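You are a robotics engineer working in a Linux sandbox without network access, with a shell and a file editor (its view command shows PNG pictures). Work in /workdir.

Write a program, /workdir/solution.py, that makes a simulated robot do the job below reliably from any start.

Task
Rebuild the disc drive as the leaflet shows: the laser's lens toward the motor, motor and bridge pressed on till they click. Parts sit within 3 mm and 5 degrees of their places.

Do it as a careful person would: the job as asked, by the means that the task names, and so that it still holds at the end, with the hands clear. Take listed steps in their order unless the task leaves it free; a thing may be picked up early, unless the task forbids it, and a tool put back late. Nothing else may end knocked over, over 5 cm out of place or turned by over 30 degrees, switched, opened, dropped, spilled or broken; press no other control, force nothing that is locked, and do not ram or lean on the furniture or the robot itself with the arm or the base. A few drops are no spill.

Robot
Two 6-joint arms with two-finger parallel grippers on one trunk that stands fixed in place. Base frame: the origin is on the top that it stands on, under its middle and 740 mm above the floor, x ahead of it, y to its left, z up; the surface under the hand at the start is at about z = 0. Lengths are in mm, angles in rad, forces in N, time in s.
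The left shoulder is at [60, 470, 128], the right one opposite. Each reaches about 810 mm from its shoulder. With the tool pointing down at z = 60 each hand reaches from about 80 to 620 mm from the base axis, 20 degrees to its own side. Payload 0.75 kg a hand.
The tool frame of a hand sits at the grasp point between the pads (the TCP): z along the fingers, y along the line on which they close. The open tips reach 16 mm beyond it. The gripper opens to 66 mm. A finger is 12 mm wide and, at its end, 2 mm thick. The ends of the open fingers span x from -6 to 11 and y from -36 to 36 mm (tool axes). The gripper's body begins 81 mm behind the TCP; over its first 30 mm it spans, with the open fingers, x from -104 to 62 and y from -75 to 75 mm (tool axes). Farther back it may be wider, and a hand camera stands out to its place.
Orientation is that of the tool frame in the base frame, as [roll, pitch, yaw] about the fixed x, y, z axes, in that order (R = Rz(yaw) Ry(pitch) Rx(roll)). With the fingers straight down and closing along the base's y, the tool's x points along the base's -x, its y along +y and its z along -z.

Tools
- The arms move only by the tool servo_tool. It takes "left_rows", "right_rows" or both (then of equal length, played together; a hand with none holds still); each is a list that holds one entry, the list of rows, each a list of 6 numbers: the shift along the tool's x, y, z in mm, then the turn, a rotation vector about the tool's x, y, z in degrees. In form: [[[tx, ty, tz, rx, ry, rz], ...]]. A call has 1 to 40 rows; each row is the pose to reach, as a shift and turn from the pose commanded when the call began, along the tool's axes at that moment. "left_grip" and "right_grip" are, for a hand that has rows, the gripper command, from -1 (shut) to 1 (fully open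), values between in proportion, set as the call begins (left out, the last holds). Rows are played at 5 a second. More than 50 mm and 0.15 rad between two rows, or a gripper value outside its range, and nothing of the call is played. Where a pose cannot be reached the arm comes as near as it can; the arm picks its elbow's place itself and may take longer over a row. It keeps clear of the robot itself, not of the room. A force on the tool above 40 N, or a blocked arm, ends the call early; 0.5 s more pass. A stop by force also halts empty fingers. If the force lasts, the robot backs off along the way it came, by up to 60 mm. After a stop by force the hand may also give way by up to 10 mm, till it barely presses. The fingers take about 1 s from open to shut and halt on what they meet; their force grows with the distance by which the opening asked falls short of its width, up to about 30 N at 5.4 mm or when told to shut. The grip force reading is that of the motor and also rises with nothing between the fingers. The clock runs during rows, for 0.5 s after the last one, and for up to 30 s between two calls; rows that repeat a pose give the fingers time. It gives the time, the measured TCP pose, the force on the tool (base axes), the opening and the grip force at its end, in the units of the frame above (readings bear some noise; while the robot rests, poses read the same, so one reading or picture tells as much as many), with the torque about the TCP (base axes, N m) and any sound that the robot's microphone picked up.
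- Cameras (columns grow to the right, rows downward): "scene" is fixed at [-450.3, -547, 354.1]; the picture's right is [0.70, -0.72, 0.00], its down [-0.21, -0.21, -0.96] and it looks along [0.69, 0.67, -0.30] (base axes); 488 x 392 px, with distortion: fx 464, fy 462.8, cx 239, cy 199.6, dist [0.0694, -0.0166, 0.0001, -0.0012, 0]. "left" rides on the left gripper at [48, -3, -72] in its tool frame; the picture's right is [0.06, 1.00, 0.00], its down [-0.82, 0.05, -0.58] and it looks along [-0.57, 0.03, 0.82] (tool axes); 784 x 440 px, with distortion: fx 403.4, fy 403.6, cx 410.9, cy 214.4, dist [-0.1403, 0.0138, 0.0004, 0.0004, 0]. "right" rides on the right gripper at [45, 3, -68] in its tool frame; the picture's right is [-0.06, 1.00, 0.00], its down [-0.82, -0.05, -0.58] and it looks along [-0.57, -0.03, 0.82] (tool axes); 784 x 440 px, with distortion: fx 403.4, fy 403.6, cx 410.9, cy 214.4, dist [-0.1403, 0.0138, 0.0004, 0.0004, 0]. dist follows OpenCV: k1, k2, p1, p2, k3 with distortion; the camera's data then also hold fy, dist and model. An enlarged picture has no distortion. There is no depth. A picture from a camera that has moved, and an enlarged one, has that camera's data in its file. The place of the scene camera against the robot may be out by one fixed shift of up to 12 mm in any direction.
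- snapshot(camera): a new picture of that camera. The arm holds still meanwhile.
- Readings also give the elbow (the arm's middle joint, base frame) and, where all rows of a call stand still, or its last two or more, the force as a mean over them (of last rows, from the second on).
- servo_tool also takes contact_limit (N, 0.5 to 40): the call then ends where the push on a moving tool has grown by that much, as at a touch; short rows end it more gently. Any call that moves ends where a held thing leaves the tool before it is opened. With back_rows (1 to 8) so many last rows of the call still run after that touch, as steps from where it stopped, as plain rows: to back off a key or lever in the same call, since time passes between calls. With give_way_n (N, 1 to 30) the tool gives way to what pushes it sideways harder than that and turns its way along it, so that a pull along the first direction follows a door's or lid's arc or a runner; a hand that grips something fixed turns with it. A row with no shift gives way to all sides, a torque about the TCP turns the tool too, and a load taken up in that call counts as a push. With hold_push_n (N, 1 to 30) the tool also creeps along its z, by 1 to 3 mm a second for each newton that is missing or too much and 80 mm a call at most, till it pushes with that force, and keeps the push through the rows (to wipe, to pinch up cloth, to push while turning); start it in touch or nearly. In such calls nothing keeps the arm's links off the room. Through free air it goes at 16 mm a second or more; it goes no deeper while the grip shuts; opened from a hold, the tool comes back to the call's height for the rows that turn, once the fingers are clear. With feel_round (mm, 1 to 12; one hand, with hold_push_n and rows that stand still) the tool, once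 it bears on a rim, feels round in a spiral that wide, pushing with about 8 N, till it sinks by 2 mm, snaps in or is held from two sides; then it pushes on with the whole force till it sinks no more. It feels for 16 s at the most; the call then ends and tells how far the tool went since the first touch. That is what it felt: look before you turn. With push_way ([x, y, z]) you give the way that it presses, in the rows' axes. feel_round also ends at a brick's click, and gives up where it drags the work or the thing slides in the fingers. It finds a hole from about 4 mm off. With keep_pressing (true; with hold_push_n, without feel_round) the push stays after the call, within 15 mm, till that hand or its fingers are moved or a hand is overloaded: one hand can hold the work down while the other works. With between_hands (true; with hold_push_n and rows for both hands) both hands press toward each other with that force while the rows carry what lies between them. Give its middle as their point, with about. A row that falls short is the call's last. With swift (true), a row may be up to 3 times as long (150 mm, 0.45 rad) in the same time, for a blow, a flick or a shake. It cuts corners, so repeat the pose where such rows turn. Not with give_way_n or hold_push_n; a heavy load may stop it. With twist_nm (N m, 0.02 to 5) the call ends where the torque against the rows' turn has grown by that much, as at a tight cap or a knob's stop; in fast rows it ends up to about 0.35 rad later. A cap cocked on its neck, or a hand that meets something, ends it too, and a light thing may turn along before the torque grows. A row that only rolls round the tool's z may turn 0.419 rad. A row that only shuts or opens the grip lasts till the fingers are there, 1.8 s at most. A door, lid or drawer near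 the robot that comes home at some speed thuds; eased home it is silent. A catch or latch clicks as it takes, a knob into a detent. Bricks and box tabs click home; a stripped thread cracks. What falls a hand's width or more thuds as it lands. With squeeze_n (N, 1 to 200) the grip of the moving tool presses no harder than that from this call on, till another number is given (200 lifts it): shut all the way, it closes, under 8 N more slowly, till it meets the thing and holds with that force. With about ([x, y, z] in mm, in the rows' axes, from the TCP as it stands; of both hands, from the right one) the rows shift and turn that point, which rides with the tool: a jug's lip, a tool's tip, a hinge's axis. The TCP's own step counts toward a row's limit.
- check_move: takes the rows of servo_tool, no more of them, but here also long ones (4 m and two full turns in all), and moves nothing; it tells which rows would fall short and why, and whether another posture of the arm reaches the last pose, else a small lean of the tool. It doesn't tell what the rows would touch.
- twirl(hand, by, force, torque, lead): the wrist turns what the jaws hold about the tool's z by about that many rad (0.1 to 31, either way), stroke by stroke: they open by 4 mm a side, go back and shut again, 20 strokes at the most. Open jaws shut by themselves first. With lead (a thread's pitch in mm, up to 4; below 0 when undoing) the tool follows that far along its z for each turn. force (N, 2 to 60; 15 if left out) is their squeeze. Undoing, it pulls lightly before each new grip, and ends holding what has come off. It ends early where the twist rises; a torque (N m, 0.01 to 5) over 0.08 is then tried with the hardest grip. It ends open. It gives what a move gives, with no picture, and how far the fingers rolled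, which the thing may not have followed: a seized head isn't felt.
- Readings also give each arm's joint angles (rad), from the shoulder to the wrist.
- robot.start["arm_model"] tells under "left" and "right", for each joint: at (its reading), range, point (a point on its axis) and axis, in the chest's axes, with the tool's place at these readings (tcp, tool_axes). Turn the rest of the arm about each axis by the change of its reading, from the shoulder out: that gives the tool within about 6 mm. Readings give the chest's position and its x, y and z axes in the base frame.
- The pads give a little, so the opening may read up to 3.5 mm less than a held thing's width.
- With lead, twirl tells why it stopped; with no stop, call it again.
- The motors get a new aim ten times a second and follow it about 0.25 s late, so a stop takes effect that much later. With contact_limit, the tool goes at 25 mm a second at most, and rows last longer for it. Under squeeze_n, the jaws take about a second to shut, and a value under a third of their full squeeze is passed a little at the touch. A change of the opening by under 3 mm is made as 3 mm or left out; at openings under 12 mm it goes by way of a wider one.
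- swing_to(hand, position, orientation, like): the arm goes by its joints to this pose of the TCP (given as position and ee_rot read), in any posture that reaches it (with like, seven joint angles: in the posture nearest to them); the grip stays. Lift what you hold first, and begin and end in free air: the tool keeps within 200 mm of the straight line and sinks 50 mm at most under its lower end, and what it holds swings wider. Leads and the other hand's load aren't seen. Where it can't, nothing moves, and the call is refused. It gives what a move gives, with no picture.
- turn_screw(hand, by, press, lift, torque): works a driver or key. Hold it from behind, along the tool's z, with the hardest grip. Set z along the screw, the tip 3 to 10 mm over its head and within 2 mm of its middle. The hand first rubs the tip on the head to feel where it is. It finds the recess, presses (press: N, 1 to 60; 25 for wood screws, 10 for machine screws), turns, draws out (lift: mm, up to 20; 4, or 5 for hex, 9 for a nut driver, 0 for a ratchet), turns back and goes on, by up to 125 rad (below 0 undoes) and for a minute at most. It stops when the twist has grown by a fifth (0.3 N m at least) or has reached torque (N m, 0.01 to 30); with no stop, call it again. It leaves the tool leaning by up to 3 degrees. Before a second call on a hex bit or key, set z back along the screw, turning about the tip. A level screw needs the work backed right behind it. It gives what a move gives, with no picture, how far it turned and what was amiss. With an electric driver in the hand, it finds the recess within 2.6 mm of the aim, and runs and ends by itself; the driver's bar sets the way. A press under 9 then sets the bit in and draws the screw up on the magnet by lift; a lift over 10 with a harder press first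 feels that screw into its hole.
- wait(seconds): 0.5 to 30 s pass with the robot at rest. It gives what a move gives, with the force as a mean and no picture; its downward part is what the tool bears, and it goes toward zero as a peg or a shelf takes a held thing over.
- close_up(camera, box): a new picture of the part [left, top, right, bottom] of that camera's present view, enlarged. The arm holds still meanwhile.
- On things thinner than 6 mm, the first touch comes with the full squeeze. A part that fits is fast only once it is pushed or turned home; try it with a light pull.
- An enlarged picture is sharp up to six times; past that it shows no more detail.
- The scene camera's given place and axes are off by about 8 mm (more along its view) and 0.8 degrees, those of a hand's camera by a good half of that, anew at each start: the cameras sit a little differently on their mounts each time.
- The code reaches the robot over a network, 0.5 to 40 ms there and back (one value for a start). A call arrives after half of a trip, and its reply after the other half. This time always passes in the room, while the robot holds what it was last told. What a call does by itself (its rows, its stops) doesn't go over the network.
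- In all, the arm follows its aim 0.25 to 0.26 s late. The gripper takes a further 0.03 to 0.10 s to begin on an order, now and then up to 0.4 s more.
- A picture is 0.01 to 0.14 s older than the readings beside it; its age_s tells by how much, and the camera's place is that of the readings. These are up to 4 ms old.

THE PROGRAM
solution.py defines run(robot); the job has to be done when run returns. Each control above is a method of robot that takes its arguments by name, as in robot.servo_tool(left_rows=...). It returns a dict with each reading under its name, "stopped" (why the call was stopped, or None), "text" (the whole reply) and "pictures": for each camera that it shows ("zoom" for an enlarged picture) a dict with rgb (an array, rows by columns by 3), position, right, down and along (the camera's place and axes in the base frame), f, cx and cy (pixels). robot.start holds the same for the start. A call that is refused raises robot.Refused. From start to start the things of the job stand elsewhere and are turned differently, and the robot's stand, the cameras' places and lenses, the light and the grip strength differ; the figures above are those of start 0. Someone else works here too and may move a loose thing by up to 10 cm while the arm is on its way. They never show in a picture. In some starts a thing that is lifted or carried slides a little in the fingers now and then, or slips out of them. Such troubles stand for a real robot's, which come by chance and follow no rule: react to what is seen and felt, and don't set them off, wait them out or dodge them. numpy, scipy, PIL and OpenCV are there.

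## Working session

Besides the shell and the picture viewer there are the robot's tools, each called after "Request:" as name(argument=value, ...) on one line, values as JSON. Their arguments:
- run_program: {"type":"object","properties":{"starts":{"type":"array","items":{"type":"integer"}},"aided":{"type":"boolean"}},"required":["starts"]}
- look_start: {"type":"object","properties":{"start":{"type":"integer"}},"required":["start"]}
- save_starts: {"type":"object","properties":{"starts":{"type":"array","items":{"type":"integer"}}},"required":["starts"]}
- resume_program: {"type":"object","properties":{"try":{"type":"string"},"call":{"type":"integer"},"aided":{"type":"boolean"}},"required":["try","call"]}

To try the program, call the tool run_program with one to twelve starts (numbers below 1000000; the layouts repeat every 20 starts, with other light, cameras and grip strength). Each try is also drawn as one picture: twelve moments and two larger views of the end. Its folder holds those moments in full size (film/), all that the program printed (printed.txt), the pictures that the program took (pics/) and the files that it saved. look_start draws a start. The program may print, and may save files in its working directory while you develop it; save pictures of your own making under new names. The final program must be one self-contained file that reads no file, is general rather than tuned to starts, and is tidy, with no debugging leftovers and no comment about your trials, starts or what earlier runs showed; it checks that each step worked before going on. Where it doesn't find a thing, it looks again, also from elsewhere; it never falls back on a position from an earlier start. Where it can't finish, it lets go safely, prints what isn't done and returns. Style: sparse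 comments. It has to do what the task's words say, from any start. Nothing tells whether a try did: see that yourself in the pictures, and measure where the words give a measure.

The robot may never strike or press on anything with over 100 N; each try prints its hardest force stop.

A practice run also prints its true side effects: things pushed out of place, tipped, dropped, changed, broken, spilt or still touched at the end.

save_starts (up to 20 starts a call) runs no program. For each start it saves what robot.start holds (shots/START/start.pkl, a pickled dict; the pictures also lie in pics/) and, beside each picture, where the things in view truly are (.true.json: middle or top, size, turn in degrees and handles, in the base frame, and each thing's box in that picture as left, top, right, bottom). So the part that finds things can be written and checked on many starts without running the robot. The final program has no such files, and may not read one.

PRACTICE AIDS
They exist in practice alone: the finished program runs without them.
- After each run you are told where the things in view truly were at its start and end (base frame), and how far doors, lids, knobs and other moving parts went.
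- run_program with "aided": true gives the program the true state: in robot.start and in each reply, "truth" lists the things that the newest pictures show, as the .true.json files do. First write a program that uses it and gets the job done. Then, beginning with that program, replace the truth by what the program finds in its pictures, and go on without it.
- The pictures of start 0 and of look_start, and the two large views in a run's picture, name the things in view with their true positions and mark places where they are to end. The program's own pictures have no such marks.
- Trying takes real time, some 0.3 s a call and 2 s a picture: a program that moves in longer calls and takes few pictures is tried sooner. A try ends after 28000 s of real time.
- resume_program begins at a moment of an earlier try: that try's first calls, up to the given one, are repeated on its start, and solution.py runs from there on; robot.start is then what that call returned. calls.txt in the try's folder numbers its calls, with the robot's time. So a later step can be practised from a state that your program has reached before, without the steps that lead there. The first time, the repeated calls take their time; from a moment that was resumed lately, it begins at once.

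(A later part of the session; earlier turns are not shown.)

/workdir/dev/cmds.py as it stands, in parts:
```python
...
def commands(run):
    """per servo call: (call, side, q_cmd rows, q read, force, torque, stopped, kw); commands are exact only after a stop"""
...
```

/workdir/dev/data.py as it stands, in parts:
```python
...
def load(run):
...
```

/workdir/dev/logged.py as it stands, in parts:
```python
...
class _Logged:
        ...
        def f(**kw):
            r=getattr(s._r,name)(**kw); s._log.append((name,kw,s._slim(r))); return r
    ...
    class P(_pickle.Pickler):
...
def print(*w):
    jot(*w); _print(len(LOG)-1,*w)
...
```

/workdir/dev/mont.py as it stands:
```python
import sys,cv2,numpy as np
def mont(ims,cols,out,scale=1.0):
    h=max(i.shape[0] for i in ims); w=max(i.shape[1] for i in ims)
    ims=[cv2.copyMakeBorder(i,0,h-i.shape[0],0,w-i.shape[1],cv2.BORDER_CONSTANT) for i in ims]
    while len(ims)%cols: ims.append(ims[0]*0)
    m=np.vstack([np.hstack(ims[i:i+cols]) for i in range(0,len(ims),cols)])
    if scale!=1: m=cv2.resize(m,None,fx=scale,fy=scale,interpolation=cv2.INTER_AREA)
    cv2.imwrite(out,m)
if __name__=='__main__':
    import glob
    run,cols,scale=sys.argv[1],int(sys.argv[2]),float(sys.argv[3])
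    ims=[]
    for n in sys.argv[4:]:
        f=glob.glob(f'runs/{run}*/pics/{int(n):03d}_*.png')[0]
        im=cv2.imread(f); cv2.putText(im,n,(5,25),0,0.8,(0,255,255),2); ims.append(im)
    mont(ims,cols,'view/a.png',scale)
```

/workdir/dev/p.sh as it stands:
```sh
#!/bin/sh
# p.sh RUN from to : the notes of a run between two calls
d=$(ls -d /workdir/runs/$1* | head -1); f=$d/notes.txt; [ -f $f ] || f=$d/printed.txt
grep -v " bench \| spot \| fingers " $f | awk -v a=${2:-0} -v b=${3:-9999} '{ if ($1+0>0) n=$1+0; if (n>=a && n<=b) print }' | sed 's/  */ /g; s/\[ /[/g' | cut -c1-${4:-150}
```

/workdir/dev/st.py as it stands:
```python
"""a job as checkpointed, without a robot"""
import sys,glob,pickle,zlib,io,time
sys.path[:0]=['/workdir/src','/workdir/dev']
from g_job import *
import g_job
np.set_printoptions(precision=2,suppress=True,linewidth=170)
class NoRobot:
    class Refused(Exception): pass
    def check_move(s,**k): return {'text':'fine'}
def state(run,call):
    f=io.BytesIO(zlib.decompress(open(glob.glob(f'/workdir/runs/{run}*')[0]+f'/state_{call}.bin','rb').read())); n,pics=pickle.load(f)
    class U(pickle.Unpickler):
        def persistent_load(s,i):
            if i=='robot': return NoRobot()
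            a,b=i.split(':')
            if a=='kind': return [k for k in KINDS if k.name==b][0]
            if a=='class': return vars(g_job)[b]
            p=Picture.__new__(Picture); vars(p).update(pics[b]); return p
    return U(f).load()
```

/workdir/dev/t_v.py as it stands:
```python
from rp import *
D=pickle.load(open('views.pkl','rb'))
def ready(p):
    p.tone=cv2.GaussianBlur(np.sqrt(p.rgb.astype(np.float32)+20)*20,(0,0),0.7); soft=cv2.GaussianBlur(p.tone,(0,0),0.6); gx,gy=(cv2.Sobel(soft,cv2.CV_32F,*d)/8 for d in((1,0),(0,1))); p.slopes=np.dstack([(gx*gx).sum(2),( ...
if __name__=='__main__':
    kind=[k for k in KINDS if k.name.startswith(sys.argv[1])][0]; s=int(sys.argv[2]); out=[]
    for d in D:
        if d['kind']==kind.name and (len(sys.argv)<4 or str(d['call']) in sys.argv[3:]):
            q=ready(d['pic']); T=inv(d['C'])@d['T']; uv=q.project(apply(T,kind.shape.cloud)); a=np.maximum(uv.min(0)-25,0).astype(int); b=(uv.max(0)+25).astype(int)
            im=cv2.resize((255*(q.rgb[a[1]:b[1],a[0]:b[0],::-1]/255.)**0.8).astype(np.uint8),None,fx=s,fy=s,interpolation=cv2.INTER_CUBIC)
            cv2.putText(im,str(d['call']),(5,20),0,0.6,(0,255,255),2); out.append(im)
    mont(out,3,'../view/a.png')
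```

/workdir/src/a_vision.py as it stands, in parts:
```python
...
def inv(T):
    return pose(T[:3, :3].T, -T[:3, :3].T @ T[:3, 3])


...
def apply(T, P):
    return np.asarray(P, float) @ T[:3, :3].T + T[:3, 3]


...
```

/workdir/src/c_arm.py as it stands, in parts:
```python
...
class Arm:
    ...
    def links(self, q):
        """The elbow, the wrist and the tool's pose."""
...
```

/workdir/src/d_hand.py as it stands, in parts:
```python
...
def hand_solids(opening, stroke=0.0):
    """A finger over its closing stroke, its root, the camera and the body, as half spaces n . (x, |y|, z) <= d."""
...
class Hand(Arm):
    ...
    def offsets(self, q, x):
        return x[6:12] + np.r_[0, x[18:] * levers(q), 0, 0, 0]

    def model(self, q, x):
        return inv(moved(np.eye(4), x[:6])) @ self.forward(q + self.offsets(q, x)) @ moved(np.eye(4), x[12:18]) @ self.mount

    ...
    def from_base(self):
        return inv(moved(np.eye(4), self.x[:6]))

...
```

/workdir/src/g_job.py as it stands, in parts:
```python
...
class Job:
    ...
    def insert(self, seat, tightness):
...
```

```bash
cd /workdir; python3 - <<'E'
import json,glob
for s in (7,10,4,9,0,8):
    d=json.load(open(f'/workdir/shots/{s}/pics/000_scene.true.json'))
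    for t in [v for v in d.values() if isinstance(v,list)][0]:
        if not any(k in t['name'] for k in('damper','gear','motor','laser','clamp','bridge','deck')): print(s,{k:v for k,v in t.items() if k!='box'})
E
cat > dev/t_leaf.py <<'E'
"""least distance of the arm to the leaflet, per call"""
from cmds import *
import sys
def leaf(run,limit=25):
    d=glob.glob(f'/workdir/runs/{run}*')[0]; log=pickle.load(open(d+'/log.pkl','rb')); N=pickle.load(open(d+'/notes.pkl','rb'))
    st=sorted(int(f.split('_')[-1][:-4]) for f in glob.glob(d+'/state_*.bin'))
    import st as S; job=S.state(run,st[-1]); H={h.side:h for h in job.hands}
    z,y=np.meshgrid(np.arange(0,266,5.),np.arange(-235,236,5.)); L=np.c_[170+193/265*z.ravel(),y.ravel(),z.ravel()]
    print(run,'known ys',job.world.leaflet_ys[[0,-1]])
    for c in commands(run):
        h=H[c['side']]; best=(1e9,)
        for q in list(c['cmd'])+[c['q']]:
            T=h.model(q,h.x)@inv(h.mount); P=apply(inv(T),L); F=np.c_[P[:,0],abs(P[:,1]),P[:,2]]
            D=(np.tensordot(F,hand_solids(66)[...,:3],(1,2))-hand_solids(66)[...,3]).max(2)
            e,w,_=h.links(q+h.offsets(q,h.x)); e,w=apply(h.from_base(),e),apply(h.from_base(),w)
            ds=list(D.min(0))+[np.linalg.norm(L-w,axis=1).min()-45,min(np.linalg.norm(L-p,axis=1).min() for p in np.linspace(e,w,8))-35]
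            k=int(np.argmin(ds)); best=min(best,(round(ds[k],1),['finger','root','camera','body','wrist','forearm'][k],T[:3,3].round().tolist(),T[:3,2].round(2).tolist(),T[:3,0].round(2).tolist()))
        if best[0]<limit: print('  ',c['call'],c['side'],best,c['F'])
for r in sys.argv[1:]: leaf(r)
E
cd dev; python3 t_leaf.py 019_start147 019_start150
```

```text
7 {'name': 'drive leaflet', 'centre': [496.0, -43.0, 133.0], 'size': [420.0, 193.0, 265.0], 'yaw': -91.0, 'tilt': 0, 'foot_top_z': [0.0, 265.0]}
7 {'name': 'drive chassis', 'centre': [225.0, 28.0, 34.0], 'size': [170.0, 150.0, 51.0], 'yaw': -90.0, 'tilt': 0, 'foot_top_z': [8.0, 59.0]}
7 {'name': 'drive board', 'centre': [225.0, 28.0, 8.0], 'size': [680.0, 300.0, 16.0], 'yaw': -90.0, 'tilt': 0, 'foot_top_z': [0.0, 16.0]}
7 {'name': 'yellow cloth', 'centre': [299.0, -463.0, 26.0], 'corners': [[228.0, -518.0, 6.0], [332.0, -582.0, 14.0], [344.0, -387.0, 4.0], [291.0, -358.0, 1.0]], 'top_z': 83.0, 'own_corners': [[300.0, -481.0, 1.0], [291.0, -358.0, 1.0], [277.0, -543.0, 15.0], [320.0, -577.0, 1.0]], 'lies_open': 0.2}
10 {'name': 'drive chassis', 'centre': [275.0, -22.0, 34.0], 'size': [170.0, 150.0, 51.0], 'yaw': -90.0, 'tilt': 0, 'foot_top_z': [8.0, 59.0]}
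10 {'name': 'drive board', 'centre': [275.0, -22.0, 8.0], 'size': [680.0, 300.0, 16.0], 'yaw': -90.0, 'tilt': 0, 'foot_top_z': [0.0, 16.0]}
10 {'name': 'drive leaflet', 'centre': [542.0, -13.0, 133.0], 'size': [420.0, 193.0, 265.0], 'yaw': -89.0, 'tilt': 0, 'foot_top_z': [0.0, 265.0]}
4 {'name': 'drive leaflet', 'centre': [541.0, -65.0, 133.0], 'size': [420.0, 193.0, 265.0], 'yaw': -91.0, 'tilt': 0, 'foot_top_z': [0.0, 265.0]}
4 {'name': 'drive chassis', 'centre': [275.0, -22.0, 34.0], 'size': [170.0, 150.0, 51.0], 'yaw': -90.0, 'tilt': 0, 'foot_top_z': [8.0, 59.0]}
4 {'name': 'drive board', 'centre': [275.0, -22.0, 8.0], 'size': [680.0, 300.0, 16.0], 'yaw': -90.0, 'tilt': 0, 'foot_top_z': [0.0, 16.0]}
4 {'name': 'yellow cloth', 'centre': [349.0, -514.0, 26.0], 'corners': [[278.0, -569.0, 6.0], [381.0, -632.0, 14.0], [394.0, -437.0, 4.0], [341.0, -408.0, 1.0]], 'top_z': 83.0, 'own_corners': [[350.0, -532.0, 1.0], [341.0, -408.0, 1.0], [327.0, -593.0, 15.0], [370.0, -627.0, 1.0]], 'lies_open': 0.2}
9 {'name': 'drive chassis', 'centre': [325.0, -22.0, 34.0], 'size': [170.0, 150.0, 51.0], 'yaw': -90.0, 'tilt': 0, 'foot_top_z': [8.0, 59.0]}
9 {'name': 'drive board', 'centre': [325.0, -22.0, 8.0], 'size': [680.0, 300.0, 16.0], 'yaw': -90.0, 'tilt': 0, 'foot_top_z': [0.0, 16.0]}
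9 {'name': 'drive leaflet', 'centre': [592.0, -22.0, 133.0], 'size': [420.0, 193.0, 265.0], 'yaw': -90.0, 'tilt': 0, 'foot_top_z': [0.0, 265.0]}
0 {'name': 'drive leaflet', 'centre': [492.0, 28.0, 133.0], 'size': [420.0, 193.0, 265.0], 'yaw': -90.0, 'tilt': 0, 'foot_top_z': [0.0, 265.0]}
0 {'name': 'drive chassis', 'centre': [225.0, 28.0, 34.0], 'size': [170.0, 150.0, 51.0], 'yaw': -90.0, 'tilt': 0, 'foot_top_z': [8.0, 59.0]}
0 {'name': 'drive board', 'centre': [225.0, 28.0, 8.0], 'size': [680.0, 300.0, 16.0], 'yaw': -90.0, 'tilt': 0, 'foot_top_z': [0.0, 16.0]}
8 {'name': 'drive chassis', 'centre': [325.0, 28.0, 34.0], 'size': [170.0, 150.0, 51.0], 'yaw': -90.0, 'tilt': 0, 'foot_top_z': [8.0, 59.0]}
8 {'name': 'drive board', 'centre': [325.0, 28.0, 8.0], 'size': [680.0, 300.0, 16.0], 'yaw': -90.0, 'tilt': 0, 'foot_top_z': [0.0, 16.0]}
8 {'name': 'drive leaflet', 'centre': [592.0, 28.0, 133.0], 'size': [420.0, 193.0, 265.0], 'yaw': -90.0, 'tilt': 0, 'foot_top_z': [0.0, 265.0]}
8 {'name': 'yellow cloth', 'centre': [399.0, -464.0, 26.0], 'corners': [[328.0, -519.0, 6.0], [431.0, -582.0, 14.0], [444.0, -387.0, 4.0], [391.0, -358.0, 1.0]], 'top_z': 83.0, 'own_corners': [[400.0, -482.0, 1.0], [391.0, -358.0, 1.0], [377.0, -543.0, 15.0], [420.0, -577.0, 1.0]], 'lies_open': 0.2}
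019_start147 known ys [-270.  135.]
   61 right (np.float64(18.2), 'finger', [147.0, -273.0, 43.0], [-0.05, 0.17, -0.98], [0.29, -0.94, -0.18]) [0.3 0.3 2.8]
   62 right (np.float64(12.3), 'finger', [145.0, -269.0, 28.0], [-0.05, 0.18, -0.98], [0.3, -0.94, -0.19]) [0.5 0.9 3.2]
   63 right (np.float64(12.3), 'finger', [145.0, -269.0, 28.0], [-0.05, 0.18, -0.98], [0.3, -0.94, -0.19]) [ 0.6 -0.4  3.9]
   64 right (np.float64(12.3), 'finger', [151.0, -267.0, 41.0], [-0.02, 0.19, -0.98], [0.31, -0.93, -0.19]) [-0.7  0.1 -4.2]
   67 right (np.float64(18.7), 'finger', [152.0, -268.0, 60.0], [-0.02, 0.19, -0.98], [0.31, -0.93, -0.19]) [-0.3  0.9  3.6]
   247 right (np.float64(24.2), 'body', [113.0, -273.0, 33.0], [0.0, -0.0, -1.0], [-0.96, -0.28, -0.0]) [ 0.4 -0.6  3.4]
   248 right (np.float64(24.2), 'body', [113.0, -272.0, 33.0], [0.0, -0.0, -1.0], [-0.96, -0.28, -0.0]) [0.4 0.4 1.5]
   249 right (np.float64(24.9), 'body', [114.0, -272.0, 34.0], [0.0, -0.0, -1.0], [-0.96, -0.28, -0.0]) [-2.9 -1.9  1.7]
   250 right (np.float64(24.9), 'body', [112.0, -272.0, 33.0], [-0.0, -0.0, -1.0], [-0.96, -0.29, 0.0]) [-2.2 -1.2  1.4]
   276 right (np.float64(18.4), 'body', [105.0, -180.0, 52.0], [0.0, 0.01, -1.0], [-0.66, -0.75, -0.01]) [1.  0.3 2.4]
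   277 right (np.float64(12.2), 'body', [105.0, -180.0, 34.0], [0.0, 0.0, -1.0], [-0.66, -0.75, -0.0]) [1.4 0.3 1.6]
   278 right (np.float64(12.5), 'body', [105.0, -181.0, 33.0], [0.0, 0.0, -1.0], [-0.66, -0.75, -0.0]) [1.4 1.3 5.5]
   279 right (np.float64(17.3), 'body', [105.0, -181.0, 48.0], [-0.0, -0.01, -1.0], [-0.66, -0.75, 0.01]) [ 1.   0.6 -4. ]
   282 right (np.float64(24.3), 'body', [109.0, -177.0, 68.0], [0.02, 0.02, -1.0], [-0.66, -0.75, -0.03]) [0.2 1.8 2.6]
   544 left (np.float64(19.5), 'body', [143.0, 217.0, 99.0], [0.03, -0.02, -1.0], [-0.75, 0.66, -0.04]) [ 5.3 -3.  -0.3]
   547 left (np.float64(14.3), 'body', [152.0, 281.0, 53.0], [0.01, 0.0, -1.0], [-0.88, 0.48, -0.0]) [ 1.  -1.   3.6]
   548 left (np.float64(8.4), 'body', [151.0, 280.0, 39.0], [0.0, 0.0, -1.0], [-0.88, 0.47, -0.0]) [ 1.2 -0.7  4.6]
   549 left (np.float64(8.7), 'body', [150.0, 280.0, 38.0], [0.0, 0.0, -1.0], [-0.88, 0.47, -0.0]) [ 1.6 -1.1  6.7]
   550 left (np.float64(11.9), 'body', [154.0, 276.0, 50.0], [0.03, -0.02, -1.0], [-0.88, 0.47, -0.03]) [-0.1  0.  -5.4]
   554 left (np.float64(19.0), 'body', [153.0, 276.0, 68.0], [0.03, -0.02, -1.0], [-0.89, 0.46, -0.03]) [ 0.6 -0.4  3.5]
019_start150 known ys [-195.  210.]
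   213 right (np.float64(23.6), 'body', [113.0, -94.0, 77.0], [0.01, -0.0, -1.0], [-0.67, -0.74, -0.0]) [-4.6 -6.  -1. ]
   216 right (np.float64(15.5), 'body', [110.0, -91.0, 50.0], [0.0, 0.0, -1.0], [-0.68, -0.74, -0.0]) [0.4 1.4 2. ]
   217 right (np.float64(10.5), 'body', [113.0, -94.0, 37.0], [0.01, 0.0, -1.0], [-0.67, -0.74, -0.01]) [2.3 1.6 2.4]
   218 right (np.float64(10.0), 'body', [111.0, -94.0, 34.0], [0.0, 0.0, -1.0], [-0.67, -0.74, -0.0]) [-0.2  1.   5.1]
   219 right (np.float64(13.5), 'body', [112.0, -94.0, 47.0], [0.0, 0.0, -1.0], [-0.67, -0.74, -0.0]) [ 0.  -0.3 -4.1]
   223 right (np.float64(22.9), 'body', [116.0, -91.0, 71.0], [0.03, 0.03, -1.0], [-0.67, -0.74, -0.05]) [1.3 1.  2.1]
   286 right (np.float64(2.3), 'body', [66.0, -217.0, 64.0], [-0.61, -0.16, -0.78], [-0.75, -0.2, 0.63]) [-2.6 -0.9  2.3]
   289 right (np.float64(9.5), 'body', [51.0, -224.0, 49.0], [-0.6, -0.15, -0.79], [-0.77, -0.18, 0.61]) [ 6.6  4.6 -1.7]
   290 right (np.float64(11.0), 'body', [41.0, -225.0, 36.0], [-0.59, -0.15, -0.79], [-0.77, -0.18, 0.61]) [ 7.2  4.4 -1.7]
   291 right (np.float64(11.5), 'body', [40.0, -225.0, 35.0], [-0.59, -0.15, -0.79], [-0.77, -0.18, 0.61]) [ 6.5  3.9 -2.7]
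   292 right (np.float64(11.9), 'body', [38.0, -225.0, 35.0], [-0.59, -0.14, -0.79], [-0.77, -0.18, 0.61]) [6.4 4.  0. ]
   293 right (np.float64(19.1), 'body', [40.0, -224.0, 50.0], [-0.59, -0.14, -0.79], [-0.77, -0.18, 0.61]) [-0.2  0.4 -4.3]
   331 right (np.float64(15.8), 'body', [116.0, -241.0, 117.0], [-0.27, 0.23, -0.93], [-0.85, 0.4, 0.34]) [ 6.2  0.4 -1. ]
   346 right (np.float64(16.6), 'body', [111.0, -211.0, 89.0], [-0.12, 0.15, -0.98], [-0.84, -0.54, 0.02]) [-5.6 -6.6 -1.6]
   359 right (np.float64(11.7), 'body', [112.0, -48.0, 73.0], [-0.42, -0.0, -0.91], [0.8, -0.47, -0.37]) [2.4 2.3 1.8]
   362 right (np.float64(21.0), 'body', [95.0, -46.0, 60.0], [-0.33, -0.07, -0.94], [0.83, -0.49, -0.26]) [ 8.8  9.8 -0.3]
   363 right (np.float64(16.8), 'body', [89.0, -46.0, 40.0], [-0.33, -0.07, -0.94], [0.83, -0.49, -0.26]) [ 6.7 10.1 -1.2]
   364 right (np.float64(17.5), 'body', [88.0, -47.0, 40.0], [-0.33, -0.08, -0.94], [0.84, -0.49, -0.25]) [3. 3. 0.]
   365 right (np.float64(22.3), 'body', [88.0, -46.0, 53.0], [-0.33, -0.08, -0.94], [0.83, -0.49, -0.25]) [-0.6  0.  -4.4]
```

```bash
cd /workdir; python3 - <<'E'
import cv2,glob,numpy as np,sys
sys.path.insert(0,'dev')
from mont import mont
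fs=sorted(glob.glob('runs/019_start150/film/*.png'))
ims=[cv2.imread(f) for f in fs]; print(ims[0].shape)
out=[]
for f,im in list(zip(fs,ims))[4:]:
    d=np.clip(cv2.absdiff(im,ims[0]).astype(int)*4,0,255).astype(np.uint8); cv2.putText(d,f[-11:],(5,20),0,0.6,(0,255,255),2); out.append(d)
mont([ims[0]]+out,3,'view/a.png',min(1,430/ims[0].shape[1]))
E
grep -n "" runs/019_start150/calls.txt | sed -n '215,220p;284,292p;331p;346p;358,364p' | cut -c1-80
```

```text
(400, 640, 3)
215:215 290.7 s check_move
216:216 292.4 s servo_tool
217:217 294.5 s servo_tool
218:218 296.8 s servo_tool
219:219 298.6 s servo_tool
220:220 298.6 s check_move
284:284 404.9 s check_move
285:285 404.9 s check_move
286:286 407.8 s servo_tool
287:287 407.8 s snapshot
288:288 409.7 s check_move
289:289 411.4 s servo_tool
290:290 413.5 s servo_tool
291:291 414.4 s servo_tool
292:292 416.9 s servo_tool
331:331 474.9 s servo_tool
346:346 499.8 s servo_tool
358:358 523.2 s check_move
359:359 527.5 s servo_tool
360:360 527.6 s snapshot
361:361 531.6 s check_move
362:362 533.4 s servo_tool
363:363 535.7 s servo_tool
364:364 538.0 s servo_tool
```

View /workdir/view/a.png

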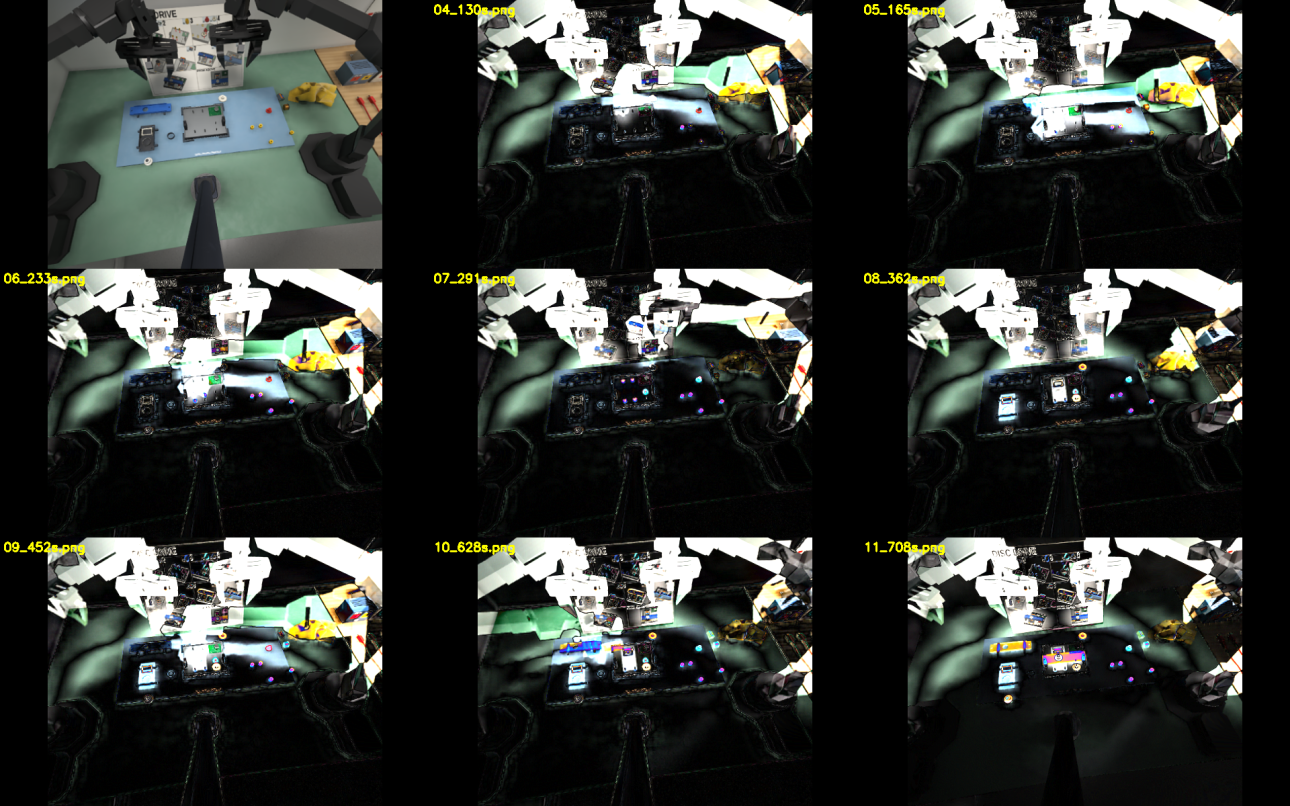

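```bash
cd /workdir; python3 - <<'E'
import cv2,glob,numpy as np,sys
sys.path.insert(0,'dev')
from mont import mont
fs=sorted(glob.glob('runs/019_start147/film/*.png'))
ims=[cv2.imread(f) for f in fs]
out=[]
for f,im in list(zip(fs,ims))[1:]:
    d=np.clip(cv2.absdiff(im,ims[-1]).astype(int)*4,0,255).astype(np.uint8)[:170,180:460]; d=cv2.resize(d,None,fx=1.1,fy=1.1); cv2.putText(d,f[-11:],(5,20),0,0.6,(0,255,255),2); out.append(d)
mont([cv2.resize(ims[-1][:170,180:460],None,fx=1.1,fy=1.1)]+out,4,'view/a.png')
E
sed -n '62p;277p;548p' runs/019_start147/calls.txt; cd dev; sed -i 's/z,y=np.meshgrid(np.arange(0,266,5.),np.arange(-235,236,5.))/z,y=np.meshgrid(np.arange(0,266,5.),np.arange(job.world.leaflet_ys[0]-10,job.world.leaflet_ys[-1]+11,5.))/; s/limit=25/limit=11/' t_leaf.py; python3 t_leaf.py 019_start147 $(cd ../runs; ls -d 018*)
```

```text
62 206.5 s servo_tool
277 454.1 s servo_tool
548 882.7 s servo_tool
019_start147 known ys [-270.  135.]
   61 right (np.float64(5.0), 'finger', [147.0, -273.0, 43.0], [-0.05, 0.17, -0.98], [0.29, -0.94, -0.18]) [0.3 0.3 2.8]
   62 right (np.float64(0.3), 'finger', [145.0, -269.0, 28.0], [-0.05, 0.18, -0.98], [0.3, -0.94, -0.19]) [0.5 0.9 3.2]
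   63 right (np.float64(0.0), 'finger', [146.0, -270.0, 29.0], [-0.05, 0.18, -0.98], [0.3, -0.94, -0.19]) [ 0.6 -0.4  3.9]
   64 right (np.float64(1.9), 'finger', [151.0, -267.0, 41.0], [-0.02, 0.19, -0.98], [0.31, -0.93, -0.19]) [-0.7  0.1 -4.2]
   67 right (np.float64(9.3), 'finger', [152.0, -268.0, 60.0], [-0.02, 0.19, -0.98], [0.31, -0.93, -0.19]) [-0.3  0.9  3.6]
018_start101 known ys [-210.  210.]
   103 right (np.float64(6.3), 'finger', [143.0, -233.0, 29.0], [0.01, 0.02, -1.0], [-0.04, -1.0, -0.02]) [1.  1.4 2.5]
   104 right (np.float64(6.3), 'finger', [142.0, -233.0, 27.0], [0.01, 0.02, -1.0], [-0.04, -1.0, -0.02]) [-0.2 -0.4  2.6]
   105 right (np.float64(8.3), 'finger', [147.0, -229.0, 43.0], [0.04, 0.04, -1.0], [-0.04, -1.0, -0.04]) [-0.1  0.  -4.6]
018_start116 known ys [-180.  240.]
018_start117 known ys [-210.  210.]
018_start118 known ys [-210.  210.]
018_start119 known ys [-210.  210.]
018_start120 known ys [-210.  210.]
   168 right (np.float64(5.7), 'finger', [162.0, -256.0, 19.0], [0.53, 0.06, -0.85], [-0.84, -0.11, -0.53]) [-2.5 -2.4  2.2]
   169 right (np.float64(5.7), 'finger', [162.0, -256.0, 19.0], [0.53, 0.06, -0.85], [-0.84, -0.11, -0.53]) [-1.6 -1.8  1.7]
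   170 right (np.float64(7.6), 'finger', [164.0, -256.0, 27.0], [0.53, 0.06, -0.84], [-0.84, -0.11, -0.54]) [ 1.   0.7 -4.4]
018_start123 known ys [-210.  210.]
   124 right (np.float64(9.0), 'finger', [164.0, -229.0, 27.0], [0.54, 0.11, -0.84], [-0.82, -0.15, -0.55]) [-3.6 -2.4  1.5]
   125 right (np.float64(9.0), 'finger', [164.0, -229.0, 27.0], [0.54, 0.11, -0.84], [-0.82, -0.15, -0.55]) [-3.5 -2.3  1.8]
018_start124 known ys [-255.  165.]
018_start130 known ys [-195.  225.]
018_start132 known ys [-210.  210.]
018_start133 known ys [-270.  195.]
   263 right (np.float64(6.2), 'finger', [136.0, -89.0, 27.0], [0.0, -0.02, -1.0], [-0.21, -0.98, 0.01]) [-1.6 -2.2  0.9]
   264 right (np.float64(6.2), 'finger', [136.0, -89.0, 27.0], [0.0, -0.02, -1.0], [-0.21, -0.98, 0.01]) [-3.3 -2.7  2.9]
   335 right (np.float64(2.2), 'finger', [172.0, -262.0, 31.0], [0.37, -0.01, -0.93], [-0.93, -0.02, -0.37]) [-4.8 -2.4  0.3]
   336 right (np.float64(1.9), 'finger', [172.0, -265.0, 30.0], [0.37, -0.01, -0.93], [-0.93, -0.02, -0.37]) [0.6 0.2 1.4]
   337 right (np.float64(3.8), 'finger', [169.0, -266.0, 28.0], [0.37, -0.01, -0.93], [-0.93, -0.02, -0.37]) [2.4 0.9 1.5]
   338 right (np.float64(3.8), 'finger', [169.0, -266.0, 28.0], [0.37, -0.01, -0.93], [-0.93, -0.02, -0.37]) [1.7 1.3 2.7]
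   339 right (np.float64(7.4), 'finger', [173.0, -262.0, 40.0], [0.38, 0.01, -0.92], [-0.92, -0.01, -0.38]) [ 0.3  0.  -5.1]
018_start135 known ys [-210.  210.]
   206 right (np.float64(0.3), 'body', [187.0, -297.0, 52.0], [-0.6, -0.02, -0.8], [-0.8, 0.1, 0.59]) [12.2  3.6 -0.9]
   207 right (np.float64(0.1), 'finger', [178.0, -296.0, 48.0], [-0.58, -0.01, -0.82], [-0.81, 0.09, 0.57]) [10.7  2.5 -2.8]
   208 right (np.float64(0.6), 'finger', [172.0, -297.0, 37.0], [-0.58, -0.02, -0.82], [-0.81, 0.1, 0.57]) [8.5 3.5 0. ]
   209 right (np.float64(-0.4), 'finger', [173.0, -295.0, 45.0], [-0.58, -0.01, -0.82], [-0.81, 0.1, 0.57]) [ 0.7 -0.5 -3.3]
   212 right (np.float64(0.8), 'finger', [173.0, -296.0, 58.0], [-0.58, -0.01, -0.82], [-0.81, 0.1, 0.57]) [4.4 5.6 1.4]
   241 right (np.float64(10.5), 'body', [116.0, -31.0, 29.0], [0.01, -0.01, -1.0], [-0.46, -0.89, 0.01]) [1.5 0.7 3.5]
   242 right (np.float64(10.5), 'body', [116.0, -31.0, 29.0], [0.01, -0.01, -1.0], [-0.46, -0.89, 0.01]) [-2.6 -3.   4. ]
```

View /workdir/view/a.png

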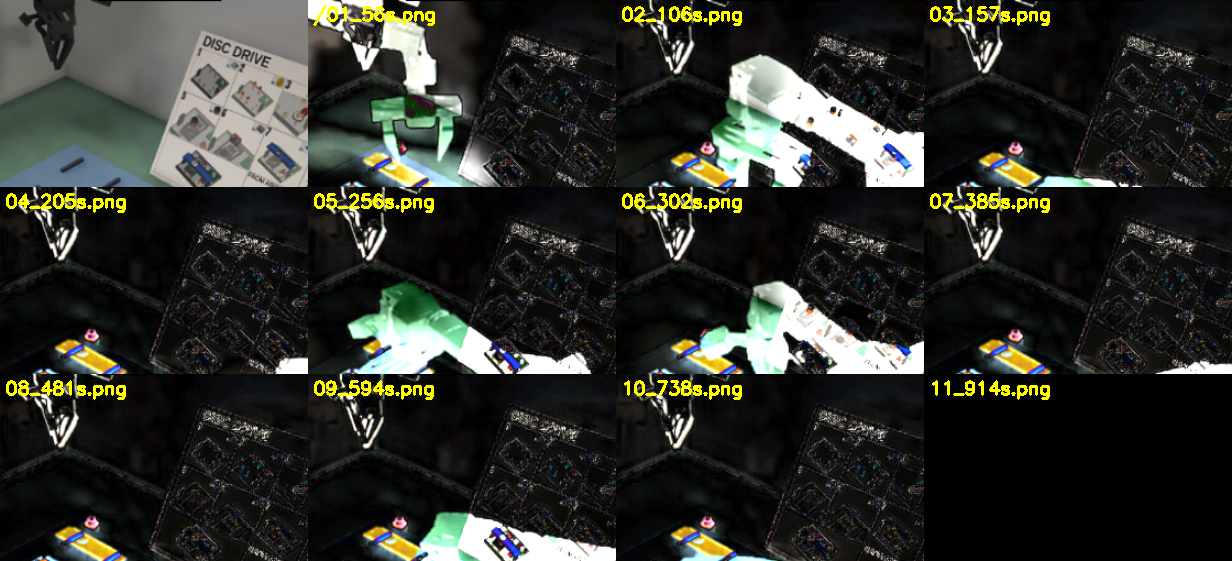

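```bash
cd /workdir/dev; sed -i 's/^for r in sys.argv\[1:\]: leaf(r)/for r in sys.argv[2:]: leaf(r,float(sys.argv[1]))/' t_leaf.py; python3 t_leaf.py 70 019_start147 | awk '$1>420'; cd ..; dev/p.sh 019_start147 426 486; grep " spot bridge\|known" runs/019_start147/notes.txt | cut -c1-150; sed -n '427p;440p;460p;484p' runs/019_start147/calls.txt
```

```text
   487 left (np.float64(66.6), 'root', [85.0, 219.0, 78.0], [0.01, 0.0, -1.0], [-0.01, 1.0, 0.0]) [-3.5  4.3  0.4]
   490 left (np.float64(55.6), 'root', [85.0, 217.0, 49.0], [-0.01, 0.0, -1.0], [0.0, 1.0, 0.0]) [-0.5  0.8  0.5]
   491 left (np.float64(49.6), 'root', [85.0, 217.0, 35.0], [-0.01, -0.0, -1.0], [0.01, 1.0, -0.0]) [ 0.7 -0.5  3.2]
   492 left (np.float64(50.1), 'root', [84.0, 218.0, 33.0], [-0.01, -0.0, -1.0], [0.01, 1.0, -0.0]) [ 0.9 -1.8  3.3]
   493 left (np.float64(49.7), 'root', [84.0, 218.0, 33.0], [-0.01, -0.0, -1.0], [0.01, 1.0, -0.0]) [-2.6  1.6  3.9]
   494 left (np.float64(54.3), 'root', [88.0, 215.0, 49.0], [0.01, -0.02, -1.0], [0.01, 1.0, -0.02]) [ 0.  -1.1 -4.6]
   498 left (np.float64(61.8), 'root', [87.0, 215.0, 63.0], [0.01, -0.02, -1.0], [0.01, 1.0, -0.02]) [-4.3  5.2 -1.7]
   515 left (np.float64(65.1), 'root', [69.0, 151.0, 51.0], [-0.02, -0.05, -1.0], [0.01, 1.0, -0.05]) [ 0.9 -0.9  2.1]
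   516 left (np.float64(58.1), 'root', [69.0, 151.0, 35.0], [-0.02, -0.04, -1.0], [0.01, 1.0, -0.04]) [ 0.9 -0.1  2.4]
   517 left (np.float64(58.2), 'root', [69.0, 151.0, 34.0], [-0.02, -0.04, -1.0], [0.0, 1.0, -0.04]) [-0.5  0.9  3.5]
   518 left (np.float64(63.3), 'root', [72.0, 145.0, 51.0], [0.0, -0.07, -1.0], [0.0, 1.0, -0.07]) [ 0.2 -0.6 -5.7]
   544 left (np.float64(30.0), 'body', [132.0, 182.0, 104.0], [0.03, -0.02, -1.0], [-0.67, 0.74, -0.04]) [ 5.3 -3.  -0.3]
   547 left (np.float64(39.5), 'body', [152.0, 281.0, 53.0], [0.01, 0.0, -1.0], [-0.88, 0.48, -0.0]) [ 1.  -1.   3.6]
   548 left (np.float64(34.5), 'body', [151.0, 280.0, 39.0], [0.0, 0.0, -1.0], [-0.88, 0.47, -0.0]) [ 1.2 -0.7  4.6]
   549 left (np.float64(34.2), 'body', [150.0, 280.0, 38.0], [0.0, 0.0, -1.0], [-0.88, 0.47, -0.0]) [ 1.6 -1.1  6.7]
   550 left (np.float64(37.1), 'body', [154.0, 276.0, 50.0], [0.03, -0.02, -1.0], [-0.88, 0.47, -0.03]) [-0.1  0.  -5.4]
   554 left (np.float64(44.1), 'body', [153.0, 276.0, 68.0], [0.03, -0.02, -1.0], [-0.89, 0.46, -0.03]) [ 0.6 -0.4  3.5]
426 verify laser block [25.1 21.1 28.5] yaw 1.1 tilt 1.4 q 0.56 (e 0.81 m 0.80 c 0.48 s 0.96) off [0. -0.9 1.5]
426 ===== bridge t 670.3
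426 search 19.7 right [-244. -212. 200.] ['bridge']
431 search 10.3 right [78. -67. 200.] ['bridge']
435 search 4.4 right [-198. -340. 200.] ['bridge']
440 search 2.2 right [-0. -21. 187.] ['bridge']
444 search 1.7 right [-73. -414. 200.] ['bridge']
447 search 1.5 left [-145. 216. 193.] ['bridge']
453 search 1.0 left [74. 37. 193.] ['bridge']
458 search 0.8 left [-275. 237. 193.] ['bridge']
464 search 0.4 right [-323. -263. 200.] ['bridge']
469 search 0.5 right [28. -138. 200.] ['bridge']
474 search 0.3 right [78. -493. 200.] ['bridge']
478 search 0.2 left [-26. 359. 193.] ['bridge']
484 plan left cost 0.5 seat tool [85. 217. 33.] [0.01 -0. -1. ] [0. 1. -0.]
6   spot bridge [ 92. 277.  16.] [ 91.2 225.2   9.3] yaw 0.3 tilt 2.5 q 0.43 (e 0.51 m 0.48 c 0.73 s 0.79)
6   spot bridge [ 89. 192.  16.] [ 91.8 225.6   8.7] yaw 0.5 tilt 2.8 q 0.43 (e 0.51 m 0.51 c 0.73 s 0.80)
6   spot bridge [ 92. 277.  16.] [ 91.8 225.6   8.6] yaw 0.5 tilt 2.9 q 0.44 (e 0.51 m 0.52 c 0.73 s 0.80)
6   spot bridge [ 89. 192.  16.] [ 91.7 225.5   8.8] yaw 0.5 tilt 2.8 q 0.43 (e 0.51 m 0.51 c 0.72 s 0.79)
38 known disc clamp [152.6 285.4   6.7] yaw 1.9 tilt 0.7 q 0.58 (e 0.70 m 0.72 c 0.68 s 1.00)
38 known bridge [ 91.8 225.6   8.6] yaw 0.5 tilt 2.9 q 0.44 (e 0.51 m 0.52 c 0.73 s 0.80)
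38 known damper [ 149.  -272.7    4.8] yaw -1.4 tilt 0.9 q 0.71 (e 0.84 m 0.84 c 0.71 s 1.00)
38 known damper [ -65.8 -328.9    4.3] yaw 1.2 tilt 0.8 q 0.70 (e 0.83 m 0.83 c 0.71 s 0.99)
38 known small gear [ 113.2 -276.6    5.7] yaw 16.2 tilt 0.1 q 0.66 (e 0.74 m 0.71 c 0.80 s 1.00)
38 known laser block [-156.1 -160.1    4.7] yaw -53.0 tilt 15.8 q 0.59 (e 0.83 m 0.75 c 0.58 s 1.00)
38 known motor [  69.3 -329.7   17.8] yaw 91.4 tilt 37.5 q 0.52 (e 0.78 m 0.74 c 0.55 s 1.01)
38 known deck [-50.8 232.9  15.9] yaw 0.4 tilt 0.5 q 0.46 (e 0.65 m 0.68 c 0.45 s 0.77)
38 known damper [-110.8 -328.5    7.2] yaw 1.7 tilt 0.6 q 0.66 (e 0.77 m 0.77 c 0.75 s 1.01)
38 known damper [-122.9 -229.8    5. ] yaw -0.1 tilt 0.6 q 0.71 (e 0.81 m 0.82 c 0.76 s 1.00)
38 known large gear [ 104.8 -182.6    9.6] yaw 15.7 tilt 0.1 q 0.65 (e 0.77 m 0.77 c 0.71 s 1.00)
484   spot bridge [ 90. 283.  16.] [ 86.8 218.4  13. ] yaw -0.5 tilt 2.4 q 0.55 (e 0.59 m 0.62 c 0.86 s 0.97)
484   spot bridge [ 90. 156.  16.] [ 80.5 223.8  23. ] yaw 0.9 tilt 5.3 q 0.58 (e 0.61 m 0.60 c 0.88 s 0.97)
506   spot bridge [37. 73. 22.] [ 68.8 152.8  19.2] yaw 0.3 tilt 18.1 q 0.62 (e 0.75 m 0.69 c 0.80 s 1.09)
427 671.9 s check_move
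440 694.7 s snapshot
460 723.9 s check_move
484 763.4 s snapshot
```

```bash
cd /workdir/dev && grep -n "leaflet_ys\|blanked" *.py ../src/*.py | cut -c1-170; cat t_i.py; cat t_fall4.py | head -60
```

```text
nv.py:17:    W=World(); W.leaflet_ys=np.arange(-210.,211,15); seats=leaflet_steps()
t_fall4.py:5:    W=World(); W.leaflet_ys=np.arange(-210.,211,15)
t_leaf.py:8:    z,y=np.meshgrid(np.arange(0,266,5.),np.arange(job.world.leaflet_ys[0]-10,job.world.leaflet_ys[-1]+11,5.)); L=np.c_[170+193/265*z.ravel(),y.ravel(),z.ravel
t_leaf.py:9:    print(run,'known ys',job.world.leaflet_ys[[0,-1]])
t_plan.py:15:    J.world.leaflet_ys=np.arange(ly-210,ly+211,15)
t_see.py:8:print(W.leaflet_ys[[0,-1]],len(W.leaflet_ys))
../src/d_hand.py:41:    def blanked(self, things):
../src/e_world.py:65:        self.leaflet_ys = np.arange(-300.0, 301, 15)
../src/e_world.py:85:        z, y = np.meshgrid(np.arange(0, LEAFLET_HEIGHT + 1, 15), self.leaflet_ys)
../src/e_world.py:90:        y, z = np.meshgrid(self.leaflet_ys, [15, 25, 35.0])
../src/e_world.py:92:        self.leaflet_ys = self.leaflet_ys[(green.min(0) < 0.7) | (np.abs(self.leaflet_ys) < 120)]
../src/e_world.py:103:        bare = view.blanked(self.twins(kind)).shows(view.floor, 1).reshape(blob.shape)
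../src/e_world.py:112:        on_leaflet = (P[:, 0] > LEAFLET_FOOT + 8) & (np.abs(P[:, 1:2] - self.leaflet_ys).min(1) < 10)
../src/e_world.py:145:        view, others = view.blanked(self.twins(kind, without)), self.hiders(view, without)
"""re-runs the close looks of runs: t_i.py pattern [kind] [tilted]"""
from nv import *
def again(v,W,thing,reach):
    seen=W.recognise(v,thing.kind,thing.middle(),reach,thing)
    if seen.quality<0.6: seen=better(seen,W.judge(v,thing.kind,thing.T,belief(4,5),W.hiders(v,thing),thorough=True))
    return W.settled(v,seen,thing)
if __name__=='__main__':
  for d in sorted(glob.glob('/workdir/runs/'+sys.argv[1]+'*')):
    run=os.path.basename(d)
    for c,k,p,t,q in inspects(run):
        if len(sys.argv)>2 and not re.search(sys.argv[2],k.name): continue
        if len(sys.argv)>3 and t<8: continue
        v,W=noted(run,c); me=min([x for x in W.things if x.kind is k and not x.seat],key=lambda x:np.linalg.norm(x.T[:3,3]-p),default=None)
        if me is None: continue
        t0=time.time(); s=again(v,W,me,35 if k.large else 20)
        print(run[-3:],c,k.name,'was',p,t,q,'now',describe(s),'%.1fs'%(time.time()-t0),'<<<' if abs(tilt(s.T)-t)>6 or np.linalg.norm(s.T[:3,3]-p)>2.5 else '')
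from st import *
from t_v import ready
V=pickle.load(open('deckv.pkl','rb'))
for n,v in sorted(V.items()):
    W=World(); W.leaflet_ys=np.arange(-210.,211,15)
    for s in leaflet_steps()[:6]:
        t=Thing(s.kind,s.T,0.8); t.seat=s; W.things.append(t)
    W.hints[DECK]=np.array([10,60,22.]); ready(v.picture); t0=time.time()
    import e_world; e_world.note=lambda *a:None
    W.notice(v,True)
    print(n,round(time.time()-t0))
    for t in W.things:
        if not t.seat: print('    ',t.kind.name,describe(t))
```

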